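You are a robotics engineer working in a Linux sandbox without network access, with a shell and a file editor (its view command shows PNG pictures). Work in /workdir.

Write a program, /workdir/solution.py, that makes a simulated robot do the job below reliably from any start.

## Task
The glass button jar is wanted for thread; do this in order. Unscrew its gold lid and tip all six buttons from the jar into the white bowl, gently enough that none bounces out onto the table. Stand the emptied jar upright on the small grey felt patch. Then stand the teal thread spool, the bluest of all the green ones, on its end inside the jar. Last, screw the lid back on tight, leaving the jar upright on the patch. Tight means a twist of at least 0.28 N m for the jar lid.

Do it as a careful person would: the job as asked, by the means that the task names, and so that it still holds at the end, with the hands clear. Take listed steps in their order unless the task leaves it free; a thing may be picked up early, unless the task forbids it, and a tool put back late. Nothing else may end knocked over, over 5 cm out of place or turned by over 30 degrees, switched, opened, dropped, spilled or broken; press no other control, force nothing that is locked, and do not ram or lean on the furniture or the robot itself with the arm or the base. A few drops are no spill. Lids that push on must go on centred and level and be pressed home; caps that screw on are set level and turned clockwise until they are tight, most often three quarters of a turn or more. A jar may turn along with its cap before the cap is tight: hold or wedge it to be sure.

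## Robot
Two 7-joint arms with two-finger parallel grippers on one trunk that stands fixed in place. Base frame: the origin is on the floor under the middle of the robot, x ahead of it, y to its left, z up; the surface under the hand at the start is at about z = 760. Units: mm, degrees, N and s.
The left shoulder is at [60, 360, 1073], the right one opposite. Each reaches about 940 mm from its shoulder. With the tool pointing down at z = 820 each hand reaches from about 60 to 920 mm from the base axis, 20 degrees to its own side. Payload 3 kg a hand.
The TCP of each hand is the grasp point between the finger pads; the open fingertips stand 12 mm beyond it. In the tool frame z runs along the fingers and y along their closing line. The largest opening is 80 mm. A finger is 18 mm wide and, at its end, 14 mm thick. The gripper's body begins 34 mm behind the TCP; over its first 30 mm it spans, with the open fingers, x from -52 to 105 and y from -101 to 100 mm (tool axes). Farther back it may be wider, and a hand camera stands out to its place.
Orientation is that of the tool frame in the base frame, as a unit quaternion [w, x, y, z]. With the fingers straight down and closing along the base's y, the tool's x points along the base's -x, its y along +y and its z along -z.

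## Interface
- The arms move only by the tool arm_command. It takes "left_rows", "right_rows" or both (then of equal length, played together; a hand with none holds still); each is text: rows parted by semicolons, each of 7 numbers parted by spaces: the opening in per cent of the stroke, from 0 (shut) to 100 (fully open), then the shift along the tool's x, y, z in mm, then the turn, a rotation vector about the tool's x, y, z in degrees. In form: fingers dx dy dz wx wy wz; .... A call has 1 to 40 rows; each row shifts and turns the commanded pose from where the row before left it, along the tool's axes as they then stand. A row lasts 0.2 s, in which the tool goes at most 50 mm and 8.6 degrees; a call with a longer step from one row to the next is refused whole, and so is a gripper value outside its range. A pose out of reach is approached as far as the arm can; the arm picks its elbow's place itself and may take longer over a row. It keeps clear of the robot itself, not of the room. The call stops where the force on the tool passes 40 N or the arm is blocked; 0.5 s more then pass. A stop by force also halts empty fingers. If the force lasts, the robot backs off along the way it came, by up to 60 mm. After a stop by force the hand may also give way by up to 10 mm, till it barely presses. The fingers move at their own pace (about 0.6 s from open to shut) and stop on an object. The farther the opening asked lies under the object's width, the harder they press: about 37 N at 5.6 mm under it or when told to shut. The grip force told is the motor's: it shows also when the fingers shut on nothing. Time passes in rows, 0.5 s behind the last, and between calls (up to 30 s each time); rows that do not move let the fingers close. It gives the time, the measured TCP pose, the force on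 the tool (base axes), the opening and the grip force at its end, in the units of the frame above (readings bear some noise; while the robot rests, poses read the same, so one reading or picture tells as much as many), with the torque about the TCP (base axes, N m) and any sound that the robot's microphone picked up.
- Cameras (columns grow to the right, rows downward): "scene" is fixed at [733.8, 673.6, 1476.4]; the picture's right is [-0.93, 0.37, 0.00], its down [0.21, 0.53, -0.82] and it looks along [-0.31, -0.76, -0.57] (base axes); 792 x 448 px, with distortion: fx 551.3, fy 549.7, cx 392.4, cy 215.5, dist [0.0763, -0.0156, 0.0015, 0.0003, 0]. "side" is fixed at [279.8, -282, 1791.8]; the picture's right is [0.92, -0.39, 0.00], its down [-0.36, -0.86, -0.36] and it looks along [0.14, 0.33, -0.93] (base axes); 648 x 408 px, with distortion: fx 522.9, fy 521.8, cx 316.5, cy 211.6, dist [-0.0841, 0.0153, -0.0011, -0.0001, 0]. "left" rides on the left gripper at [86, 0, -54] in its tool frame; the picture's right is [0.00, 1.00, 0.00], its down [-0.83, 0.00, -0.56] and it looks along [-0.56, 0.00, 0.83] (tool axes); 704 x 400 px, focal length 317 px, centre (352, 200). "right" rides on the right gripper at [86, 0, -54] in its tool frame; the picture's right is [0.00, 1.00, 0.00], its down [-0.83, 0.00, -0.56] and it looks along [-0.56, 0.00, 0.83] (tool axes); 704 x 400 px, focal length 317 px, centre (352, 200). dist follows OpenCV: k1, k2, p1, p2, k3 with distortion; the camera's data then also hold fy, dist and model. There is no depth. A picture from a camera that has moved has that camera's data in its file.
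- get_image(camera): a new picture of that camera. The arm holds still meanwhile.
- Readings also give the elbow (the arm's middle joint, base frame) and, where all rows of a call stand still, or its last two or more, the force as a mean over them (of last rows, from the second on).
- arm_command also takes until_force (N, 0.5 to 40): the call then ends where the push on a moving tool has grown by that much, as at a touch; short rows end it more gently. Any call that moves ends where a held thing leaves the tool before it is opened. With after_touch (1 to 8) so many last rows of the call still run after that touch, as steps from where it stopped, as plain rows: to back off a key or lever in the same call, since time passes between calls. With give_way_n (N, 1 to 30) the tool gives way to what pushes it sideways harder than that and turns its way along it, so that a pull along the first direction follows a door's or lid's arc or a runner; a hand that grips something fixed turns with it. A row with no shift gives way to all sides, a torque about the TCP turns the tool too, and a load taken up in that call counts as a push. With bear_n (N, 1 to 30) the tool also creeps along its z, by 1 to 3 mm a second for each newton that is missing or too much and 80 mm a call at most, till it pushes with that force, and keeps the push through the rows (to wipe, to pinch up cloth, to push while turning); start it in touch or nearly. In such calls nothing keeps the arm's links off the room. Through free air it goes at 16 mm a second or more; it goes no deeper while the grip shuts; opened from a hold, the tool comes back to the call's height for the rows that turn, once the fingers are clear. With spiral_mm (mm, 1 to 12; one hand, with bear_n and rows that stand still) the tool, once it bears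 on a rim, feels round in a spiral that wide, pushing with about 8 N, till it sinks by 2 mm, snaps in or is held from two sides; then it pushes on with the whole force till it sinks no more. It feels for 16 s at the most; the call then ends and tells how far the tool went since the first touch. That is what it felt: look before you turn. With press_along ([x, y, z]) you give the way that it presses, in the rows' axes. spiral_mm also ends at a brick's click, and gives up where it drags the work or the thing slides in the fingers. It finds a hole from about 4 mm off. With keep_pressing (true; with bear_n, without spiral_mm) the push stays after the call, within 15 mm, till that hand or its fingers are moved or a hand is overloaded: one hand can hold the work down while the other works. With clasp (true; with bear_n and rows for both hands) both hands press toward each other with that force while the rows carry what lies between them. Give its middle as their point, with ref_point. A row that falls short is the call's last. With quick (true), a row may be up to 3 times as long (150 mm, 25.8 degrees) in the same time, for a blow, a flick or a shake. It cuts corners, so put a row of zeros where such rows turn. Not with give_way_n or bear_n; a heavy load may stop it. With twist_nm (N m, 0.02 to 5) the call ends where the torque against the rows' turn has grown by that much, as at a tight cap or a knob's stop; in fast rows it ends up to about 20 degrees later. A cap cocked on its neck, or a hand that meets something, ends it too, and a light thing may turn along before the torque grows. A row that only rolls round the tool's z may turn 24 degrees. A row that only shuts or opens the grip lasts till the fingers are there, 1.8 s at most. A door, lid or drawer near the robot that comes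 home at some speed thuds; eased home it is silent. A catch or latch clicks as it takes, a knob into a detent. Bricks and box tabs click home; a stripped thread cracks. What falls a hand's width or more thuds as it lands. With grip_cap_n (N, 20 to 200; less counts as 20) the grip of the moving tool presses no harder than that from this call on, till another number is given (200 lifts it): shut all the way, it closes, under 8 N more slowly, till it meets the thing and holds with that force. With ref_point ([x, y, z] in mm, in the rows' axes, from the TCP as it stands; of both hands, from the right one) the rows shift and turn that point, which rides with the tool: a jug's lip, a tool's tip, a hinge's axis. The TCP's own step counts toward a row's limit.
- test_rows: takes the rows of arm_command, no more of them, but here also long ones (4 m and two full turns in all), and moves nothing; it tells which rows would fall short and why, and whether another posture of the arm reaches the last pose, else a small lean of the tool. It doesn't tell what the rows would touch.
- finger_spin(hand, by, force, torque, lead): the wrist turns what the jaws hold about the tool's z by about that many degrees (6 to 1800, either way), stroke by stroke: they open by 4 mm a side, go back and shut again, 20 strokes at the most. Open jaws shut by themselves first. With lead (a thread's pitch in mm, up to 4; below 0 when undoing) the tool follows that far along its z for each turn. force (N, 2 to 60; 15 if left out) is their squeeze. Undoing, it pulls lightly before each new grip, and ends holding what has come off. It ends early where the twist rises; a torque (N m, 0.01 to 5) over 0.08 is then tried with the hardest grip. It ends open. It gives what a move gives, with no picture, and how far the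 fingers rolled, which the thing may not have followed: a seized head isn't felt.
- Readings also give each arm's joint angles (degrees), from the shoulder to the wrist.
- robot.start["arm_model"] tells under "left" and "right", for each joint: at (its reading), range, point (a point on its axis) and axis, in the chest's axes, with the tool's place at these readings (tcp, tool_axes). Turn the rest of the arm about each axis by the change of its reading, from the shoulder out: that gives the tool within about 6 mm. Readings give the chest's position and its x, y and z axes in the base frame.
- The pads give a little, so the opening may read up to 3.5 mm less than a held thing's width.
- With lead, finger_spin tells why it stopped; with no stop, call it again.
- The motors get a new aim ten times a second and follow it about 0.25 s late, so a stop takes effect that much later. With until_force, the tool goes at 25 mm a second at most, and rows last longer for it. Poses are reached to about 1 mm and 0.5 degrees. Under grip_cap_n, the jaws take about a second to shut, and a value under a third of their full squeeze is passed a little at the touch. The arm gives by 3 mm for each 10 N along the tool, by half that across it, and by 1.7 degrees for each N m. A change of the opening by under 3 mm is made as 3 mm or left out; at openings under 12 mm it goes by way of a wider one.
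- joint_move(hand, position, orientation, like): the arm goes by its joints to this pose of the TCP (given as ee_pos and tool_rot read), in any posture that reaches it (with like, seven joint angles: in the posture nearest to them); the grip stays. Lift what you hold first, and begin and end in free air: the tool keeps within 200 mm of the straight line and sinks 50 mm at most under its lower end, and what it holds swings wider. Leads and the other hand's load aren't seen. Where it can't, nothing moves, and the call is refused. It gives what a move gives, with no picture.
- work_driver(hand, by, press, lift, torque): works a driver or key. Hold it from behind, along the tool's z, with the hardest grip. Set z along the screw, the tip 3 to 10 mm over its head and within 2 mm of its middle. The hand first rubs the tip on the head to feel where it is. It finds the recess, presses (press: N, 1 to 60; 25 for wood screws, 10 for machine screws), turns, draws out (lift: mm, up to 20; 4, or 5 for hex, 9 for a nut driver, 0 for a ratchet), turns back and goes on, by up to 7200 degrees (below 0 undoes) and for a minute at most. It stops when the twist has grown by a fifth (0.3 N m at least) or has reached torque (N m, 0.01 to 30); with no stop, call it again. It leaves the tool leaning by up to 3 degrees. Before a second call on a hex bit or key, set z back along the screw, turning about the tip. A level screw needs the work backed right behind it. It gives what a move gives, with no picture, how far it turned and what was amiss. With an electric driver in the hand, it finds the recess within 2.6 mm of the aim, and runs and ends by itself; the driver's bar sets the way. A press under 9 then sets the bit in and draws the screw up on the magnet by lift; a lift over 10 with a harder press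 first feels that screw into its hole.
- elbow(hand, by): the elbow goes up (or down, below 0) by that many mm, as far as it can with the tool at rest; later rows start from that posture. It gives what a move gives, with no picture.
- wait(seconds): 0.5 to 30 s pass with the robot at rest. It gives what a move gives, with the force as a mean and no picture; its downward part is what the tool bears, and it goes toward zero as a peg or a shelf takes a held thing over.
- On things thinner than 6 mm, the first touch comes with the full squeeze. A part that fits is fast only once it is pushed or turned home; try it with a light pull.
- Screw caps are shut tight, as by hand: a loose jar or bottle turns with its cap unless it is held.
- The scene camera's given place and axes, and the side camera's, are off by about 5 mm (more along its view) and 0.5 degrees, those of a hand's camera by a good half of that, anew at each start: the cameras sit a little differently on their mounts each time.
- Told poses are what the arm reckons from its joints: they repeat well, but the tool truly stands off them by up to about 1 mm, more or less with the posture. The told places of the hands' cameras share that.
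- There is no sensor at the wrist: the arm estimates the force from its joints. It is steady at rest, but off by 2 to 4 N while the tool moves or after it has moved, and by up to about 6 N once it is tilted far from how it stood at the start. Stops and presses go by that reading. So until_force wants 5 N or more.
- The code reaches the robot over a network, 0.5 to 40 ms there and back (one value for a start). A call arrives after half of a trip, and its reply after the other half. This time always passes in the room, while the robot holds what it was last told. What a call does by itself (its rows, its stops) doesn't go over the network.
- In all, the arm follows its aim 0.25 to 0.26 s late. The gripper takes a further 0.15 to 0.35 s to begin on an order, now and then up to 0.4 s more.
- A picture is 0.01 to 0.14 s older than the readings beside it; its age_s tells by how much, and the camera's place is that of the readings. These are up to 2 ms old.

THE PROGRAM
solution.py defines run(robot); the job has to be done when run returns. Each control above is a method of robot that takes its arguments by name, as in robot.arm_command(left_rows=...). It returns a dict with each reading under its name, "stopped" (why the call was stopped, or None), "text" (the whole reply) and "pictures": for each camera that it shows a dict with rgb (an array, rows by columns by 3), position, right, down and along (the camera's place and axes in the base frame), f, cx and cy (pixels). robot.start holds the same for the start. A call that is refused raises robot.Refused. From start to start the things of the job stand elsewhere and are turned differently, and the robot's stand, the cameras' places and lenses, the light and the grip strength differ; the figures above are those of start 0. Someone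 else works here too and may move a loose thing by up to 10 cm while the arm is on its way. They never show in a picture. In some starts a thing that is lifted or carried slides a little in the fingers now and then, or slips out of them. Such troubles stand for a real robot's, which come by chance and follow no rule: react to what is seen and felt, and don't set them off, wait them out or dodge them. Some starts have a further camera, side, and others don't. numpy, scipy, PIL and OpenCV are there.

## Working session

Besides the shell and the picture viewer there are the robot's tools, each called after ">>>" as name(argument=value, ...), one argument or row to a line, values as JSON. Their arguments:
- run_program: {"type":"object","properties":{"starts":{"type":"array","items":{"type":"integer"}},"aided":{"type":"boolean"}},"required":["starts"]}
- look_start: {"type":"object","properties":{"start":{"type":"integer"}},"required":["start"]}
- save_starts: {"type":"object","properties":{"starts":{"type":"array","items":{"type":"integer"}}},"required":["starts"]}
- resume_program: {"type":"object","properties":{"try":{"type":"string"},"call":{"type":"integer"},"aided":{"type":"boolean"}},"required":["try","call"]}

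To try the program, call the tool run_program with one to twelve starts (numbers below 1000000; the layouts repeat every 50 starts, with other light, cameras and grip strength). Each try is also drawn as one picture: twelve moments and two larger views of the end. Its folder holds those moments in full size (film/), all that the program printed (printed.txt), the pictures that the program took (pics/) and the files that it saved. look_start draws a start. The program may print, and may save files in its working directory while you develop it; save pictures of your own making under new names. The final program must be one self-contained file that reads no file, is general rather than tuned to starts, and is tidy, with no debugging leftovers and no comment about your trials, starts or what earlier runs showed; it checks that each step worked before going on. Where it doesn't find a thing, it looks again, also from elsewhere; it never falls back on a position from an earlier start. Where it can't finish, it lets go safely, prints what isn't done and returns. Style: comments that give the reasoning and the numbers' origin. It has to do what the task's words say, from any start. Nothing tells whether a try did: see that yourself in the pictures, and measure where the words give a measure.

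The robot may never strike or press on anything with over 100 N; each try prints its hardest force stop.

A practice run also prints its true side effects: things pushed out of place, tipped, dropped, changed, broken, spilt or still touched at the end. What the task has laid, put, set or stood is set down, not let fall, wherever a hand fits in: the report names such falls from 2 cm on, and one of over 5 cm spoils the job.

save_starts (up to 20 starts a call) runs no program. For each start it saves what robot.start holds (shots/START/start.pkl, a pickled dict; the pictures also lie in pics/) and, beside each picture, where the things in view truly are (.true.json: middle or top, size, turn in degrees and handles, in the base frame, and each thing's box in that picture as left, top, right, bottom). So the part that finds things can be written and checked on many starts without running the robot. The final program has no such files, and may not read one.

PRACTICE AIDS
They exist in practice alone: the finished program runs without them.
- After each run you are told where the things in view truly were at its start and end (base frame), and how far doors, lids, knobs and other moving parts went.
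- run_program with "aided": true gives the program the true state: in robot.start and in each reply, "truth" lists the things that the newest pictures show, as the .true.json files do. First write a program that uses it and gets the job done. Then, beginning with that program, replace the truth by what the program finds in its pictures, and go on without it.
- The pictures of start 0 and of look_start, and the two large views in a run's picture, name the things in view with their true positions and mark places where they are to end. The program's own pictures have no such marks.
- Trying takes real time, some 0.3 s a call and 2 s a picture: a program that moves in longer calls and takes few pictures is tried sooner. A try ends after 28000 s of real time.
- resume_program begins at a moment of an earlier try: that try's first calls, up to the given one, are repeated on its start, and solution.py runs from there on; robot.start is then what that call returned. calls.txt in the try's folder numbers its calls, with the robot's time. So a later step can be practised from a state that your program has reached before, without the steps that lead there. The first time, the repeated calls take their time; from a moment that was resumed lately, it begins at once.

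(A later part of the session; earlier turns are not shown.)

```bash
        self.set_spool(T)
        return shift

    def pick_spool(self):
        """Pick the spool up, and tell whether the hold is fit for the jar."""
        left = self.left
        for _ in range(4):
            self.see_spool()
            grips = self.spool_grips()
            paths = [[moved(T, -55 * T[:3, 2]), T] for T, _, _ in grips]
            if left.rank(paths, skip=("spool",)):
                break
            self.roll_spool()
        left.fingers(42)
        T, spool, fit = grips[left.reach(paths, skip=("spool",), bias=[4 * (not g[2]) for g in grips])]
        shift = self.spool_shift()
        left.go(moved(T, shift - 35 * T[:3, 2]))
        self.descend(left, moved(T, shift), 6)
        self.take(left, "spool", moved(spool, shift), SPOOL_BALLS, 2 * SPOOL_R)
        left.go(moved(left.pose, 12 * Z), moved(left.pose, 25 * Z - 45 * left.pose[:3, 2]), step=12)
        self.see_spool_in_hand()
        return fit

    def see_spool_in_hand(self):
        left = self.left
        shot = left.shoot()
        T, share = fit_outline([(shot, tealness(shot))], SPOOL_SHAPE, left.pose @ left.held, (4, 4, 4, 6, 6, 6), 8)
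        if share < 0.4 or not left.holds(2 * SPOOL_R):
            raise Trouble("the spool slipped")
        left.held = np.linalg.inv(left.pose) @ T
        left.load = carried(left.held, SPOOL_BALLS)
        return shot

    def over_mouth(self, R, clearance):
        """Tool pose with the held spool upright over the jar, its lower end so far above the rim."""
        return upright(self.left.held, R, self.jar + (JAR_H + clearance + STUB + SPOOL_L / 2) * Z)

    def into_mouth(self, R):
        """The same, lowered until the pads are just above the rim: they don't fit through it."""
        T = self.over_mouth(R, 0)
        lowest = (PAD_CORNERS @ T[:3, :3].T + T[:3, 3])[:, 2].min()
        return moved(T, (self.jar[2] + JAR_H + 1.5 - lowest) * Z)

    def spool_to_jar(self):
        left = self.left
        self.rest(self.right)
        self.jar_to_felt()
        if self.spool_in_jar() is None:
            for _ in range(4):
                if self.pick_spool():
                    break
                self.put_aside(left, (self.jar + self.spool[:3, 3]) / 2)
            else:
                raise Trouble("no hold on the spool's end")
            turns = [tool(h, 60) for h in range(0, 360, 20)]
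            R = turns[left.reach([[self.over_mouth(R, 35), self.into_mouth(R)] for R in turns], skip=("jar",))]
            # The camera is under the hand now and sees the spool and the ring in one picture.
            for _ in range(4):
                seen = find_ring(self.see_spool_in_hand(), self.jar[2], self.jar, 30, (5, 5, 2, 0.01, 0.01, 0.01))
                if seen is None:
                    raise Trouble("the jar is no longer where it was")
                self.set_jar(seen[:3, 3])
                T = self.over_mouth(R, 8)
                if np.linalg.norm(T[:3, 3] - left.pose[:3, 3]) < 1.2:
                    break
                left.go(T, step=10)
            self.descend(left, self.into_mouth(R), 4)
            left.fingers(55)
            left.go(moved(left.pose, 25 * Z), moved(left.pose, 60 * Z - 50 * left.pose[:3, 2]))
            self.spool = pose(self.jar)
            self.see_jar()
        tilt = self.spool_in_jar()
        if tilt is None:
            raise Trouble("the spool is not in the jar")
        if tilt > 6:
            raise Trouble("the spool leans in the jar")

    def spool_in_jar(self):
        """Tilt of the spool inside the jar, from two slanting looks; None if it isn't there."""
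        centre = self.jar + (JAR_FLOOR + STUB + SPOOL_L / 2) * Z
        if bluest_green(self.shot, self.shot.hit(self.shot.project(centre), TABLE + 25), 15)[1] < 0.5:
            return None
        views, headings = [], range(0, 360, 20)
        for _ in range(2):
            shot = self.left.look(centre, 210, (35, -35), headings)
            views.append((shot, tealness(shot)))
            used = heading_of(shot.frame[:3, 0]) - 90
            headings = [h for h in headings if abs((h - used + 90) % 180 - 90) > 50]
        T, share = fit_outline(views, SPOOL_SHAPE, pose(centre), (6, 6, 1, 10, 10, 10), 8)
        return angle_between(T[:3, 2], Z) if share > 0.3 else None

    # ---- step 5: the lid goes back on

    def pick_lid(self):
        left = self.left
        self.see_lid()
        left.fingers(80)
        holds = [top_hold(self.lid, h) for h in range(0, 360, 30)]
        T = holds[left.reach([[moved(T, 80 * Z), moved(T, 3 * Z)] for T in holds], skip=("lid",))]
        was, seen = self.lid, find_lid(left.shoot(), self.lid[2], self.lid, 40, slack=(5, 5, 1, 0.01, 0.01, 0.01))
        if seen is None or apart(seen[:3, 3], was) > 15:
            raise Trouble("the lid is no longer where it was")
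        self.set_lid(seen[:3, 3])
        left.go(moved(T, self.lid - was + 25 * Z))
        self.descend(left, moved(T, self.lid - was), 3)
        self.take(left, "lid", pose(self.lid), LID_BALLS, 2 * LID_R)
        left.shift(60 * Z, step=12)

    def seat_lid(self):
        """Set the held lid level on the neck, by the holder's camera, and give its top's place."""
        left, right = self.left, self.right
        self.see_jar_in_hand()
        neck = (right.pose @ right.held)[:3] @ (0, 0, RING_H, 1)
        top = at_height(neck, self.jar[2] + LID_TOP + 3)   # the lid rests 3 mm above where it is tight
        self.lid_hand_down(STROKE)
        R = left.pose[:3, :3]
        # 20 mm higher its skirt, 12 mm deep, clears the rim even if the lid has swung in the fingers.
        left.go(upright(left.held, R, top + 40 * Z))
        left.go(upright(left.held, R, top + 20 * Z), step=8)
        for _ in range(4):
            shot = right.shoot()
            T, share = fit_outline([(shot, goldness(shot))], LID_SHAPE, left.pose @ left.held, (3, 3, 3, 5, 5, 5), 6)
            if share < 0.4 or not left.holds(2 * LID_R):
                raise Trouble("the lid slipped")
            left.held = np.linalg.inv(left.pose) @ T
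            if apart(T[:3, 3], top) < 0.7 and angle_between(T[:3, 2], Z) < 1.5:
                break
            left.go(upright(left.held, R, top + 16 * Z), step=8)
        touched = left.feel(upright(left.held, R, top - 5 * Z), step=1, force=5)
        rest = (left.pose @ left.held)[:3, 3]
        if not touched or rest[2] > top[2] + 3:
            left.shift(25 * Z, step=5)
            raise Trouble("the lid does not sit on the neck")
        return rest

    def close_jar(self):
        left, right = self.left, self.right
        self.rest(right)
        self.see_jar()
        self.hold_jar(with_lid=True)
        if self.capped:   # it is on from an earlier attempt
            left.fingers(80)
            self.lid_hand_down(STROKE)
            top = self.jar + (LID_TOP + 1.5) * Z
            left.go(moved(stroke(top, self.heading, STROKE, -STROKE)[0], 30 * Z))
        else:
            self.pick_lid()
            top = self.seat_lid()
            left.fingers(70)
            self.capped = True
        torque = self.screw_down(top)
        left.fingers(80)
        left.go(moved(left.pose, 35 * Z), moved(left.pose, 80 * Z + 25 * toward(self.heading)))
        shot = right.shoot()
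        T, share = fit_outline([(shot, goldness(shot))], CAPPED_SHAPE, pose(self.jar + LID_TOP * Z), (2, 2, 2, 3, 3, 3), 4)
        print("torque", torque, T[:3, 3] - self.jar, angle_between(T[:3, 2], Z), share)
        self.release_jar()

    def screw_down(self, top):
        """Turn the lid clockwise until it is tight, and give the twist that the holder felt.

        The resting holder reads the twist to about 0.05 N m, the moving hand only to 0.2.
        """
        left, right = self.left, self.right
        lowest, best = self.jar[2] + LID_TOP, 0.0
        for _ in range(9):
            sink = max(-PITCH * 2 * STROKE / 360, lowest - top[2])
            left.go(stroke(top, self.heading, STROKE, -STROKE)[0], twist=8, step=8)
            self.take(left, "lid", pose(top), LID_BALLS, 2 * LID_R)
            slack = right.read("moment")[2]
            poses = stroke(top, self.heading, STROKE, -STROKE, sink)
            left.follow(poses[1:], twist=5, twist_nm=0.3)
            angle = (heading_of(left.aim[:3, 1]) - 90 - self.heading) % 360 - 180
            # From the first resistance on, go by small steps and read the twist after each.
            while True:
                best = max(best, slack - right.read("moment")[2])
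                if best > 2 * TIGHT or angle < 1 - STROKE:
                    break
                angle -= 2 if best > 0.2 else 8
                left.follow([top_hold(top + sink * Z, self.heading + 180 + angle)])
            if best > 2 * TIGHT:
                break
            top = top + sink * Z
            left.fingers(70)
            left.go(*stroke(top, self.heading, angle, STROKE), twist=8)
        return best

    # ---- when something goes wrong

    def let_go(self):
        """Put down whatever is still held and bring both hands clear."""
        left, right = self.left, self.right
        for hand in (left, right):
            if hand.cargo and not hand.holds(hand.width):
                hand.fingers(80)
        if left.cargo == "jar":
            self.set_down(left, upright(left.held, left.pose[:3, :3], at_height((left.pose @ left.held)[:3, 3], TABLE + FELT_H)))
        elif left.cargo == "spool" or (left.cargo == "lid" and not self.capped):
            left.shift(40 * Z, step=10)
            self.put_aside(left, left.pose[:3, 3])
        if left.pose[2, 3] < TABLE + 170:
            left.fingers(80 if left.cargo else left.read("opening"))
            left.shift(70 * Z)
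        if right.cargo and self.heading is None:
            self.carry_jar(right, self.free_spots(right.pose[:3, 3], JAR_R + 20))
        if right.pose[2, 3] < TABLE + 100:
            self.release_jar()
        self.rest(left)
        self.rest(right)


def run(robot):
    job = Job(robot)
    steps = [("finding the things", job.survey), ("unscrewing the lid", job.open_jar),
             ("tipping the buttons into the bowl", job.pour), ("standing the jar on the felt", job.jar_to_felt),
             ("standing the spool in the jar", job.spool_to_jar), ("screwing the lid on", job.close_jar),
             ("leaving the jar on the felt", job.jar_to_felt)]
    for number, (name, step) in enumerate(steps):
        for _ in range(4):
            try:
                step()
                break
            except (Trouble, robot.Refused) as trouble:
                print(f"While {name}: {trouble}")
                job.let_go()
        else:
            print("Not done:", ", ".join(name for name, _ in steps[number:]))
            return
    job.let_go()
    print("Done.")
E
python - <<'E'
s=open('/workdir/src/c_hand.py').read()
s=s.replace('''        self.load = NO_LOAD
        self.grip''','''        self.cargo = None          # name of what is held,
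        self.width = 0.0           # its width between the fingers,
        self.held = np.eye(4)      # its pose in the tool frame
        self.load = NO_LOAD        # and the balls that cover it
        self.grip''')
s=s.replace('''            self.load = NO_LOAD
        self.follow''','''            self.cargo, self.load = None, NO_LOAD
        self.follow''')
s=s.replace("def rank(self, paths, from_here=False, **context):","def rank(self, paths, from_here=False, bias=None, near=None, **context):")
s=s.replace('''        best = {}
''','''        if bias is not None:
            cost += np.array(bias)[owner]
        best = {}
''')
open('/workdir/src/c_hand.py','w').write(s)
E
```

```text
(no output)
```

```bash
cd /workdir && wc -l src/*.py && ls . dev runs
```

```text
  102 src/a_geom.py
  168 src/b_arm.py
  245 src/c_hand.py
   88 src/d_shot.py
  317 src/e_see.py
  843 src/f_job.py
 1763 total
.:
dev
pics
runs
shots
solution.py
src
start0

dev:
k.py
kin0.py
kin1.py
lib0.py
mont.py
pm.py
s1.py
st.py
summ.py
vis0.py
vt.py
x1.py
x2.py
x3.py
x4.py
x5.py
x6.py
x7.py
x8.py

runs:
003_start0
004_start0
005_start0
006_start2
007_start2
008_start0
009_start0
010_start0
011_start0
012_start0
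013_start0
014_start0
015_start0
016_start22
017_start12
017_start17
017_start29
017_start3
017_start31
017_start39
017_start5
```

```bash
cd /workdir && cat src/a_geom.py src/b_arm.py
```

```text
"""Empty the button jar into the bowl, stand it on the felt, put the teal spool in and close it.

The right hand holds the jar from the side and pours. The left hand works the lid and the spool.
Things are found with the two hand cameras and looked at again just before they are touched.
Units are mm, degrees and N; a pose is a 4 x 4 matrix in the base frame.
"""
import cv2
import numpy as np
from scipy import ndimage
from scipy.optimize import least_squares
from scipy.spatial.distance import cdist
from scipy.spatial.transform import Rotation

# Sizes of the things, as measured on them. Heights on the jar count from its base.
TABLE = 760.0
JAR_R, JAR_H, JAR_FLOOR = 32.0, 98.0, 4.0
RING_R, RING_H = 25.0, 82.0          # centre line of the gold ring that stays on the neck
LID_R, LID_H, LID_TOP = 27.0, 15.0, 101.0
BOWL_R, BOWL_H = 60.0, 51.0
FELT_SIZE, FELT_H = (103.0, 73.0), 3.0
SPOOL_R, SPOOL_L, STUB = 17.5, 49.0, 3.5   # wound body, and the core that stands out at each end
X, Y, Z = np.eye(3)


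class Trouble(Exception):
    """A step did not work out; the caller may look again and repeat it."""


# ---------------------------------------------------------------- geometry

def unit(v):
    return v / np.linalg.norm(v, axis=-1, keepdims=True)


def turn(axis, degrees):
    return Rotation.from_rotvec(np.radians(degrees) * np.asarray(axis, float)).as_matrix()


def toward(heading):
    return turn(Z, heading) @ X


def heading_of(v):
    return np.degrees(np.arctan2(v[1], v[0]))


def angle_between(a, b):
    return np.degrees(np.arctan2(np.linalg.norm(np.cross(a, b)), a @ b))


def swing(a, b):
    """The smallest rotation that takes direction a to direction b."""
    return Rotation.align_vectors([b], [a])[0].as_matrix()


def at_height(p, z):
    return np.array([p[0], p[1], z], float)


def apart(a, b):
    """Distance as seen from above."""
    return np.linalg.norm(np.asarray(a)[..., :2] - np.asarray(b)[..., :2], axis=-1)


def pose(p, R=None):
    T = np.eye(4)
    T[:3, 3] = p
    if R is not None:
        T[:3, :3] = R
    return T


def moved(T, shift):
    return pose(T[:3, 3] + shift, T[:3, :3])


def spun(T, centre, degrees):
    """T turned about the vertical through centre."""
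    return pose(centre, turn(Z, degrees)) @ pose(-np.asarray(centre)) @ T


def tool(heading, lean=0.0):
    """Tool orientation: fingers swung from straight down toward heading by lean.

    With a positive lean the hand's camera is on the lower side, with a negative one on top.
    """
    return turn(Z, heading) @ turn(Y, -lean) @ np.diag([-1.0, 1.0, -1.0])


def densify(poses, step, twist):
    """The poses with enough others between them that no step is over step mm or twist degrees."""
    out = [poses[0]]
    for a, b in zip(poses, poses[1:]):
        shift = b[:3, 3] - a[:3, 3]
        spin = Rotation.from_matrix(a[:3, :3].T @ b[:3, :3]).as_rotvec(degrees=True)
        n = max(1, int(np.ceil(max(np.linalg.norm(shift) / step, np.linalg.norm(spin) / twist) - 1e-6)))
        parts = np.arange(1, n + 1)[:, None] / n
        turns = Rotation.from_rotvec(parts * spin, degrees=True).as_matrix()
        out += [pose(a[:3, 3] + s * shift, a[:3, :3] @ R) for s, R in zip(parts, turns)]
    return out


# ---------------------------------------------------------------- arm model

# Link offsets, from the joint points of robot.start["arm_model"].
UPPER_ARM = np.array([82.5, 0.0, 316.0])
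FOREARM = np.array([-82.5, 0.0, 384.0])
WRIST = np.array([-88.0, 0.0, 207.0])

# Balls that cover the arm: link, centre in that link's frame, radius. Link 7 is the tool frame,
# with the gripper's body, the box on its back, the camera with its stalk, and the fingers.
BALLS = np.array(
    [(0, 0, 0, -260, 100), (0, 0, 0, -150, 70), (1, 0, -65, 0, 65), (2, 0, 65, 0, 65),
     (2, 0, 30, 100, 62), (2, 0, 0, 190, 60), (3, 30, 20, 270, 60), (3, 82, 50, 316, 60),
     (4, 0, -50, 0, 60), (4, -52, -20, 64, 60), (5, 0, 0, -230, 58), (5, 0, 40, -160, 50),
     (5, 0, 75, -90, 42), (5, 0, 75, 0, 56), (6, 0, 0, 0, 52), (6, -88, 0, 0, 48),
     (6, -88, 0, -40, 48), (7, 0, 0, -135, 47), (7, 0, -70, -135, 27), (7, 0, 75, -115, 22)]
    + [(7, 0, y, z, 24) for y in (-80, -40, 0, 40, 80) for z in (-54, -90)]
    + [(7, -34, 0, -60, 22), (7, 93, 0, -68, 22), (7, 55, 0, -85, 12)]
    + [(7, 0, y, -8, 22) for y in (-47, 0, 47)], float)
LINK = BALLS[:, 0].astype(int)
NO_LOAD = np.zeros((0, 4))


def about(axis, angles):
    """Rotations about one coordinate axis, for an array of angles in radians."""
    angles = np.asarray(angles, float)
    i, j = (axis + 1) % 3, (axis + 2) % 3
    R = np.zeros(angles.shape + (3, 3))
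    R[..., axis, axis] = 1
    R[..., i, i] = R[..., j, j] = np.cos(angles)
    R[..., j, i] = np.sin(angles)
    R[..., i, j] = -R[..., j, i]
    return R


def wrap(angle, middle=0.0):
    return (angle - middle + np.pi) % (2 * np.pi) - np.pi + middle


class Arm:
    """Kinematics of one arm. Joint angles are radians, and may come in arrays of any shape."""

    def __init__(self, start, side):
        model = start["arm_model"][side]
        self.shoulder = np.add(model["point"][0], start["chest position"])
        self.sense = np.sign(model["axis"][0][2])
        self.low, self.high = np.radians(model["range"]).T
        # With these link offsets the arm is at full stretch at 27 degrees of the elbow.
        self.low[3] = np.radians(25)

    def frames(self, q):
        R = np.broadcast_to(np.eye(3), q.shape[:-1] + (3, 3))
        origin = np.broadcast_to(self.shoulder, q.shape[:-1] + (3,))
        turns, origins = [R], [origin]
        for i, offset in enumerate((None, None, None, UPPER_ARM, FOREARM, None, WRIST)):
            if offset is not None:
                origin = origin + R @ offset
            R = R @ (about(1, q[..., i]) if i % 2 else about(2, self.sense * q[..., i]))
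            turns.append(R)
            origins.append(origin)
        return np.stack(turns, -3), np.stack(origins, -2)

    def tcp(self, q):
        R, origin = self.frames(q)
        return pose(origin[7], R[7])

    def balls(self, q, load=NO_LOAD):
        """Centres and radii of the arm's balls, followed by those of a load (tool frame)."""
        R, origin = self.frames(q)
        table = np.vstack([BALLS[:, 1:], load])
        link = np.append(LINK, np.full(len(load), 7))
        centres = origin[..., link, :] + np.einsum("...nij,nj->...ni", R[..., link, :, :], table[:, :3])
        return centres, table[:, 3]

    def room(self, q):
        """Degrees left to the nearest joint limit."""
        return np.degrees(np.minimum(q - self.low, self.high - q).min(-1))

    def postures(self, T, most=24):
        """Postures that reach T, in closed form for a sweep of the last joint."""
        q7 = np.arange(self.low[6], self.high[6], np.radians(3))
        R6 = T[:3, :3] @ about(2, -self.sense * q7)
        reach = T[:3, 3] - R6 @ WRIST - self.shoulder
        a, b = np.linalg.norm(UPPER_ARM), np.linalg.norm(FOREARM)
        cosine = ((reach ** 2).sum(1) - a * a - b * b) / (2 * a * b)
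        q4 = (np.arccos(cosine.clip(-1, 1)) + np.arctan2(UPPER_ARM[0], UPPER_ARM[2])
              - np.arctan2(FOREARM[0], FOREARM[2]))
        # The shoulder-to-wrist vector in frames 4 and 6 fixes the two joints between them.
        v4 = about(1, -q4) @ UPPER_ARM + FOREARM
        v6 = np.einsum("nji,nj->ni", R6, reach)
        sine = -v6[:, 1] / v4[:, 0]
        real = (abs(cosine) < 1) & (abs(sine) < 1)
        q4, q7, R6, v4, v6, sine = (x[real] for x in (q4, q7, R6, v4, v6, sine))
        found = []
        for q5 in (np.arcsin(sine), np.pi - np.arcsin(sine)):
            q6 = wrap(np.arctan2(v4[:, 0] * np.cos(q5), v4[:, 2]) - np.arctan2(v6[:, 0], v6[:, 2]),
                      (self.low[5] + self.high[5]) / 2)
            R3 = R6 @ about(1, -q6) @ about(2, -q5) @ about(1, -q4)
            for k in (1, -1):
                q1 = self.sense * np.arctan2(k * R3[:, 1, 2], k * R3[:, 0, 2])
                q2 = k * np.arccos(R3[:, 2, 2].clip(-1, 1))
                q3 = self.sense * np.arctan2(k * R3[:, 2, 1], -k * R3[:, 2, 0])
                found.append(np.stack([q1, q2, q3, q4, self.sense * wrap(q5), q6, q7], 1))
        q = np.concatenate(found)
        q = q[(self.room(q) > 3) & (abs(q[:, 2]) < np.radians(100))]   # elbow not folded under
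        return q[::int(np.ceil(len(q) / most)) or 1]

    def track(self, q, paths):
        """Follow n tool paths from n postures with least joint motion, much as rows do.

        Gives the postures on the way and the worst miss of each path in mm.
        """
        lever = 300.0   # mm that count as much as one radian
        way, miss = [], np.zeros(len(q))
        for T in paths.swapaxes(0, 1):
            for _ in range(3):
                R, origin = self.frames(q)
                spin = np.cross(R[:, 7], T[:, :3, :3], axis=1).sum(2) / 2
                error = np.hstack([(T[:, :3, 3] - origin[:, 7]) / lever, spin])
                axes = np.stack([R[:, i + 1, :, 1] if i % 2 else self.sense * R[:, i + 1, :, 2]
                                 for i in range(7)], 1)
                J = np.concatenate([np.cross(axes, origin[:, 7:] - origin[:, 1:]) / lever, axes], 2)
                step = J @ np.linalg.solve(J.swapaxes(1, 2) @ J + 1e-3 * np.eye(6), error[..., None])
                q = (q + step[..., 0].clip(-0.3, 0.3)).clip(self.low, self.high)
            miss = np.maximum(miss, lever * np.linalg.norm(error, axis=1))
            way.append(q)
        return np.stack(way, 1), miss


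# ---------------------------------------------------------------- the room

GRID_ORIGIN = np.array([100.0, -700.0])   # the map covers what the arms can reach of the table
GRID_SHAPE, CELL = (190, 290), 5.0


def grid_points():
    cells = np.stack(np.indices(GRID_SHAPE), -1)
    return np.dstack([GRID_ORIGIN + CELL * cells, np.full(GRID_SHAPE, TABLE)])


class World:
    """What the arms have to keep off: the job's things as upright cylinders, and the clutter."""

    def __init__(self):
        self.things = {}                     # name: (foot, radius, height)
        self.bare = np.zeros(GRID_SHAPE)     # mm from each cell to the end of the bare table
        self.field = None                    # mm from each voxel to the clutter

    def set_clutter(self, heights):
        coarse = ndimage.maximum_filter(heights, 2)[::2, ::2]
        solid = coarse[..., None] > np.maximum(2 * CELL * np.arange(50), 8)
        self.field = ndimage.distance_transform_edt(~solid, 2 * CELL).astype(np.float32)

    def clutter_gap(self, points):
        if self.field is None:
            return np.full(points.shape[:-1], np.inf)
        index = np.rint((points - at_height(GRID_ORIGIN, TABLE)) / (2 * CELL)).astype(int)
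        inside = index.clip(0, np.array(self.field.shape) - 1)
        return self.field[tuple(np.moveaxis(inside, -1, 0))] + 2 * CELL * abs(index - inside).max(-1)

    def solid_gap(self, points, skip):
        gap = points[..., 2] - TABLE
        for name, (foot, radius, height) in self.things.items():
            if name not in skip:
                beside, above = apart(points, foot) - radius, points[..., 2] - foot[2] - height
                gap = np.minimum(gap, np.hypot(beside.clip(0), above.clip(0)))
        return gap
```

```bash
cd /workdir && cat src/c_hand.py src/d_shot.py
```

```text
# ---------------------------------------------------------------- one hand

def closeness(gap, margin):
    """Cost of coming nearer than margin: 0 outside it and 1 at contact."""
    return (1 - gap / margin).clip(0, 2.5) ** 2


class Hand:
    """Plans and makes the moves of one arm, and takes its pictures."""

    def __init__(self, robot, side, readings, world):
        self.robot, self.side, self.readings, self.world = robot, side, readings, world
        self.arm = Arm(robot.start, side)
        self.other = None
        self.cargo = None          # name of what is held,
        self.width = 0.0           # its width between the fingers,
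        self.held = np.eye(4)      # its pose in the tool frame
        self.load = NO_LOAD        # and the balls that cover it
        self.grip = 100.0
        self.aim = self.pose   # rows count from the commanded pose, so it is tracked here
        self.mount = np.linalg.inv(self.pose) @ told_pose(robot.start["pictures"][side])
        self.correction = None   # the camera's true place in its told frame, once measured
        self.gains = None

    def read(self, name):
        return np.array(self.readings[f"{self.side}_{name}"], float)

    @property
    def pose(self):
        return pose(self.read("ee_pos"), Rotation.from_quat(np.roll(self.read("tool_rot"), -1)).as_matrix())

    @property
    def q(self):
        return np.radians(self.read("joint angles"))

    def holds(self, width):
        """Whether the shut fingers rest on something this wide; pads give by up to 3.5 mm."""
        return width - 5 < self.read("opening") < width + 2.5

    # ---- planning

    def strain(self, way, skip=(), other_q=None, paired=False, load=None):
        """Cost of each of n sequences of postures; infinite where one collides or meets a limit.

        With paired, the two grippers may come close: the caller has laid them out to fit.
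        """
        centres, radii = self.arm.balls(way, self.load if load is None else load)
        link = np.append(LINK, np.full(len(radii) - len(LINK), 7))
        gap = self.world.solid_gap(centres, skip)
        gap[..., link == 0] = np.inf
        others, other_radii = self.other.arm.balls(self.other.q if other_q is None else other_q,
                                                   self.other.load)
        between = (cdist(centres.reshape(-1, 3), others) - other_radii).reshape(gap.shape + (-1,))
        if paired:
            between[..., link == 7, np.argmax(LINK == 7):] = np.inf
        # The robot keeps its arms clear of its own body; 10 mm more stay out of that rule's way.
        own = np.linalg.norm(centres[..., link >= 6, None, :] - centres[..., None, link <= 3, :], axis=-1)
        gap[..., link >= 6] = np.minimum(gap[..., link >= 6], (own - radii[link <= 3]).min(-1) - 10)
        gap = np.minimum(gap, between.min(-1) - 5).min(1) - radii
        # The clutter map overstates what is there, so it makes a way dear but not impossible.
        clutter = self.world.clutter_gap(centres[..., link > 1, :]).min(1) - radii[link > 1]
        room = self.arm.room(way).min(1)
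        cost = (4 * closeness(room, 25) + 0.5 * closeness(gap, 40).sum(1)
                + 0.7 * closeness(clutter, 30).sum(1) + (way[..., 2] ** 2).max(1))
        return np.where((room > 3) & (gap.min(1) > 0), cost, np.inf)

    def rank(self, paths, from_here=False, bias=None, near=None, **context):
        """The tool paths that the arm can follow, best first, as (cost, index, postures).

        Each starts in the posture that suits it best, or with from_here in the present one.
        """
        paths = [densify([self.pose] * from_here + list(path), 45, 12) for path in paths]
        length = max(map(len, paths), default=0)
        starts = [self.q[None] if from_here else self.arm.postures(path[0]) for path in paths]
        owner = np.repeat(np.arange(len(paths)), [len(s) for s in starts])
        if not len(owner):
            return []
        padded = np.array([path + path[-1:] * (length - len(path)) for path in paths])
        way, miss = self.arm.track(np.concatenate(starts), padded[owner])
        way, owner = way[miss < 8], owner[miss < 8]
        if not len(owner):
            return []
        judged = way[:, 1:] if from_here else way
        cost = np.concatenate([self.strain(part, **context)
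                               for part in np.array_split(judged, 1 + judged[..., 0].size // 2000)])
        cost += 0.15 * abs(way[:, 0] - self.q).sum(1) + 0.1 * abs(np.diff(way, axis=1)).sum((1, 2))
        if bias is not None:
            cost += np.array(bias)[owner]
        best = {}
        for i in np.argsort(cost):
            if np.isfinite(cost[i]):
                best.setdefault(owner[i], (cost[i], owner[i], way[i]))
        return list(best.values())

    def route(self, goal):
        """Postures that lead to goal in straight joint moves: directly, or by one detour."""
        def legs(vias, n):
            part = np.linspace(0, 1, n + 1)[1:, None]
            vias = vias[:, None]
            return np.concatenate([self.q + part * (vias - self.q), vias + part * (goal - vias)], 1)

        middle = (self.q + goal) / 2
        n = int(np.degrees(abs(goal - self.q).max()) / 4) + 4
        ends = self.strain(np.array([[self.q, goal]]))[0]
        direct = self.strain(legs(middle[None], n))[0]
        if direct < min(ends, 10) + 1:
            return [goal]
        for spread in (0.35, 0.7, 1.1):
            vias = middle + spread * RANDOM.normal(size=(50, 7))
            vias[::2, 1] -= spread   # a shoulder drawn back lifts the whole arm
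            vias = vias.clip(self.arm.low + 0.15, self.arm.high - 0.15)
            cost = np.concatenate([self.strain(legs(part, n + 10)) for part in np.array_split(vias, 5)])
            cost += 0.15 * (abs(vias - self.q) + abs(goal - vias) - abs(goal - self.q)).sum(1)
            if cost.min() < direct:
                return [vias[cost.argmin()], goal]
            if np.isfinite(direct):
                return [goal]
        raise Trouble(f"no free way for the {self.side} arm")

    # ---- moving

    def note(self, reply):
        self.readings.update(reply)
        if reply["stopped"]:   # a stop makes the measured poses of both hands the commanded ones
            self.aim, self.other.aim = self.pose, self.other.pose
        return reply["stopped"]

    def travel(self, goal, T):
        """Go through free air to T in the posture goal, in hops short enough to keep to the route."""
        hops = []
        for via in self.route(goal):
            last = hops[-1] if hops else self.q
            hops += list(np.linspace(last, via, int(np.degrees(abs(via - last).max()) / 50) + 2)[1:])
        for q in hops:
            stop = T if q is hops[-1] else self.arm.tcp(q)
            try:
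                stopped = self.note(self.robot.joint_move(
                    hand=self.side, position=stop[:3, 3].tolist(), like=np.degrees(q).tolist(),
                    orientation=np.roll(Rotation.from_matrix(stop[:3, :3]).as_quat(), 1).tolist()))
            except self.robot.Refused as refusal:
                if q is hops[-1]:
                    raise Trouble(f"the {self.side} arm refused a move: {refusal}")
                continue
            self.aim = self.pose
            if stopped:
                raise Trouble(f"the {self.side} arm was stopped: {stopped}")

    def reach(self, paths, **context):
        """Go to the start of the best of these tool paths, and tell which one it is."""
        for _, index, way in self.rank(paths, **context)[:4]:
            try:
                self.travel(way[0], paths[index][0])
                return index
            except Trouble as trouble:
                if "stopped" in str(trouble):
                    raise
        raise Trouble(f"the {self.side} arm cannot get there")

    def rows(self, poses):
        steps = [np.linalg.inv(a) @ b for a, b in zip(poses, poses[1:])]
        return "; ".join(" ".join(f"{x:.3f}" for x in (
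            self.grip, *s[:3, 3], *Rotation.from_matrix(s[:3, :3]).as_rotvec(degrees=True))) for s in steps)

    def can_follow(self, path):
        """The robot's own verdict on a path; it picks the elbow's place, so it has the last word."""
        poses = densify([self.aim, *path], 60, 15)
        poses = [poses[i] for i in np.unique(np.linspace(0, len(poses) - 1, 41).round().astype(int))]
        return "fall short" not in self.robot.test_rows(**{f"{self.side}_rows": self.rows(poses)})["text"]

    def follow(self, path, step=30.0, twist=7.0, **options):
        """Run rows from the commanded pose through the path. Gives the reason of a stop, if any."""
        poses = densify([self.aim, *path], step, twist)
        for first in range(0, len(poses) - 1, 40):
            part = poses[first:first + 41]
            reply = self.robot.arm_command(**{f"{self.side}_rows": self.rows(part)}, **options)
            self.aim = part[-1]
            if self.note(reply):
                return reply["stopped"]
            if "out of reach" in reply["text"]:
                self.aim = self.pose
                if np.linalg.norm(self.aim[:3, 3] - part[-1][:3, 3]) > 4:
                    raise Trouble(f"the {self.side} arm fell short")
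        return None

    def go(self, *path, **options):
        """Rows in free air. They count from the measured pose, which cancels the arm's own error."""
        self.aim = self.pose
        stopped = self.follow(path, **options)
        if stopped:
            raise Trouble(f"the {self.side} hand was stopped: {stopped}")

    def shift(self, by, **options):
        self.go(moved(self.pose, by), **options)

    def feel(self, T, step=2.0, force=6.0):
        """Go slowly to T and tell whether something was touched first.

        The force reading wanders by 2 to 4 N in motion, so a touch needs more than that.
        """
        self.aim = self.pose
        return bool(self.follow([T], step=step, until_force=force))

    def fingers(self, opening):
        """Open to so many mm, or shut with 0."""
        self.grip = 100 * opening / 80
        if opening:
            self.cargo, self.load = None, NO_LOAD
        self.follow([self.aim])

    # ---- seeing

    def shoot(self):
        reply = self.robot.get_image(camera=self.side)
        self.readings.update({k: v for k, v in reply.items() if k != "pictures"})
        picture = reply["pictures"][self.side]
        if self.gains is None:   # the first picture is one of the open table
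            self.gains = table_tint(picture)
        shot = Shot(picture, np.eye(4) if self.correction is None else self.correction, self.gains)
        for hand in (self, self.other):
            shot.hide_gripper(hand.pose, hand.read("opening"), 4 if self.correction is None else 2)
        return shot

    def view(self, target, distance, heading, slant):
        """Tool pose from which the camera sees target, slant degrees off the vertical.

        The target lies 8 degrees above the picture's middle, away from the fingers.
        """
        sight = turn(Z, heading) @ turn(Y, -slant) @ -Z
        R = tool(heading, slant + 8 - angle_between(self.mount[:3, 2], Z))
        return pose(target - distance * sight - R @ self.mount[:3, 3], R)

    def look(self, target, distance, slants=(0, 15, -15), headings=range(0, 360, 30)):
        """Take a picture of target from the handiest of these directions."""
        views = [self.view(target, distance, h, s) for h in headings for s in slants]
        # The other arm must not stand in the line of sight.
        others, radii = self.other.arm.balls(self.other.q)
        lines = [np.linspace((T @ self.mount)[:3, 3], target, 10)[:-2] for T in views]
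        clear = [T for T, line in zip(views, lines) if (cdist(line, others) - radii).min() > 25]
        self.reach([[T] for T in clear or views])
        return self.shoot()


RANDOM = np.random.default_rng(0)


# ---------------------------------------------------------------- pictures

def told_pose(picture):
    return pose(picture["position"], np.transpose([picture[k] for k in ("right", "down", "along")]))


def blur(image, sigma):
    return cv2.GaussianBlur(image, (0, 0), sigma)


def sample(image, uv):
    """Image values at pixel places; pixel (0, 0) has its middle at (0.5, 0.5)."""
    flat = (uv.reshape(-1, uv.shape[-2], 2) - 0.5).astype(np.float32)
    values = cv2.remap(image, flat, None, cv2.INTER_LINEAR, borderMode=cv2.BORDER_REPLICATE)
    return values.reshape(uv.shape[:-1] + image.shape[2:])


def table_tint(picture):
    """Channel gains that make the table grey; it fills the brighter half of a view from above."""
    rgb = blur(picture["rgb"].astype(np.float32), 2).reshape(-1, 3)
    level = rgb.mean(1)
    colour = np.median(rgb[(level > np.median(level[rgb.max(1) < 245])) & (rgb.max(1) < 245)], 0)
    return (colour.mean() / colour).astype(np.float32)


class Shot:
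    """One picture with its camera's place, white-balanced, and with hidden parts marked."""

    def __init__(self, picture, correction, gains):
        self.told = told_pose(picture)
        self.frame = self.told @ correction
        self.focal = np.array([picture["f"], picture.get("fy", picture["f"])], float)
        self.centre = np.array([picture["cx"], picture["cy"]], float)
        rgb = np.ascontiguousarray(picture["rgb"])
        if picture.get("dist") is not None:
            K = np.vstack([np.column_stack([np.diag(self.focal), self.centre]), Z])
            rgb = cv2.undistort(rgb, K, np.array(picture["dist"], float))
        # Balancing must not tint what is burnt out, so all channels are cut at the same level.
        self.rgb = np.minimum(rgb * gains, 255 * gains.min()).astype(np.float32)
        self.shown = np.zeros(rgb.shape[:2], np.float32)
        self.shown[2:-2, 2:-2] = 1

    @property
    def place(self):
        return self.frame[:3, 3]

    def project(self, points):
        local = (points - self.place) @ self.frame[:3, :3]
        return self.centre + self.focal * local[..., :2] / np.maximum(local[..., 2:], 1)

    def hit(self, uv, z):
        """Where the lines of sight through these pixels meet the level z."""
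        flat = (np.asarray(uv) - self.centre) / self.focal
        sight = np.concatenate([flat, np.ones_like(flat[..., :1])], -1) @ self.frame[:3, :3].T
        return self.place + sight * (z - self.place[2]) / np.minimum(sight[..., 2:], -1e-3)

    def cover(self, points):
        """Mask of the pixels inside the outline of a convex solid."""
        mask = np.zeros(self.shown.shape, np.uint8)
        if ((points - self.place) @ self.frame[:3, 2]).min() > 5:
            cv2.fillConvexPoly(mask, cv2.convexHull(self.project(points).astype(np.int32)), 1)
        return mask > 0

    def hide_gripper(self, T, opening, margin):
        """Mark what a gripper at T hides: pads, slanting shanks and body, grown by margin mm."""
        m, inner = margin, opening / 2
        solids = [[(x, side * y, z) for x in (-9 - m, 9 + m) for y, z in section]
                  for side in (-1, 1) for section in (
                      [(y, z) for y in (inner - m, inner + 14 + m) for z in (12 + m, -8 - m)],
                      [(inner + 4 - m, -8), (inner + 16 + m, -4), (inner + 14 - m, -36), (inner + 38 + m, -36)])]
        solids.append([(x, y, z) for x in (-20, 20) for y in (-100, 100) for z in (-34, -110)])
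        for solid in solids:
            self.shown[self.cover(np.array(solid) @ T[:3, :3].T + T[:3, 3])] = 0

    def plan(self, image, z, centre, reach, scale):
        """The image as seen straight from above at level z: values, where they are valid, places."""
        steps = np.arange(-reach, reach + scale, scale)
        points = np.dstack([*np.meshgrid(centre[0] + steps, centre[1] + steps, indexing="ij"),
                            np.full((len(steps),) * 2, z)])
        uv = self.project(points)
        return sample(image, uv), sample(self.shown, uv) > 0.99, points

    def tones(self, sigma):
        """Log brightness, and how yellow and how green each pixel is, free of the exposure."""
        r, g, b = np.log(blur(self.rgb, sigma) + 8).transpose(2, 0, 1)
        return (r + g + b) / 3, (r + g) / 2 - b, g - r
```

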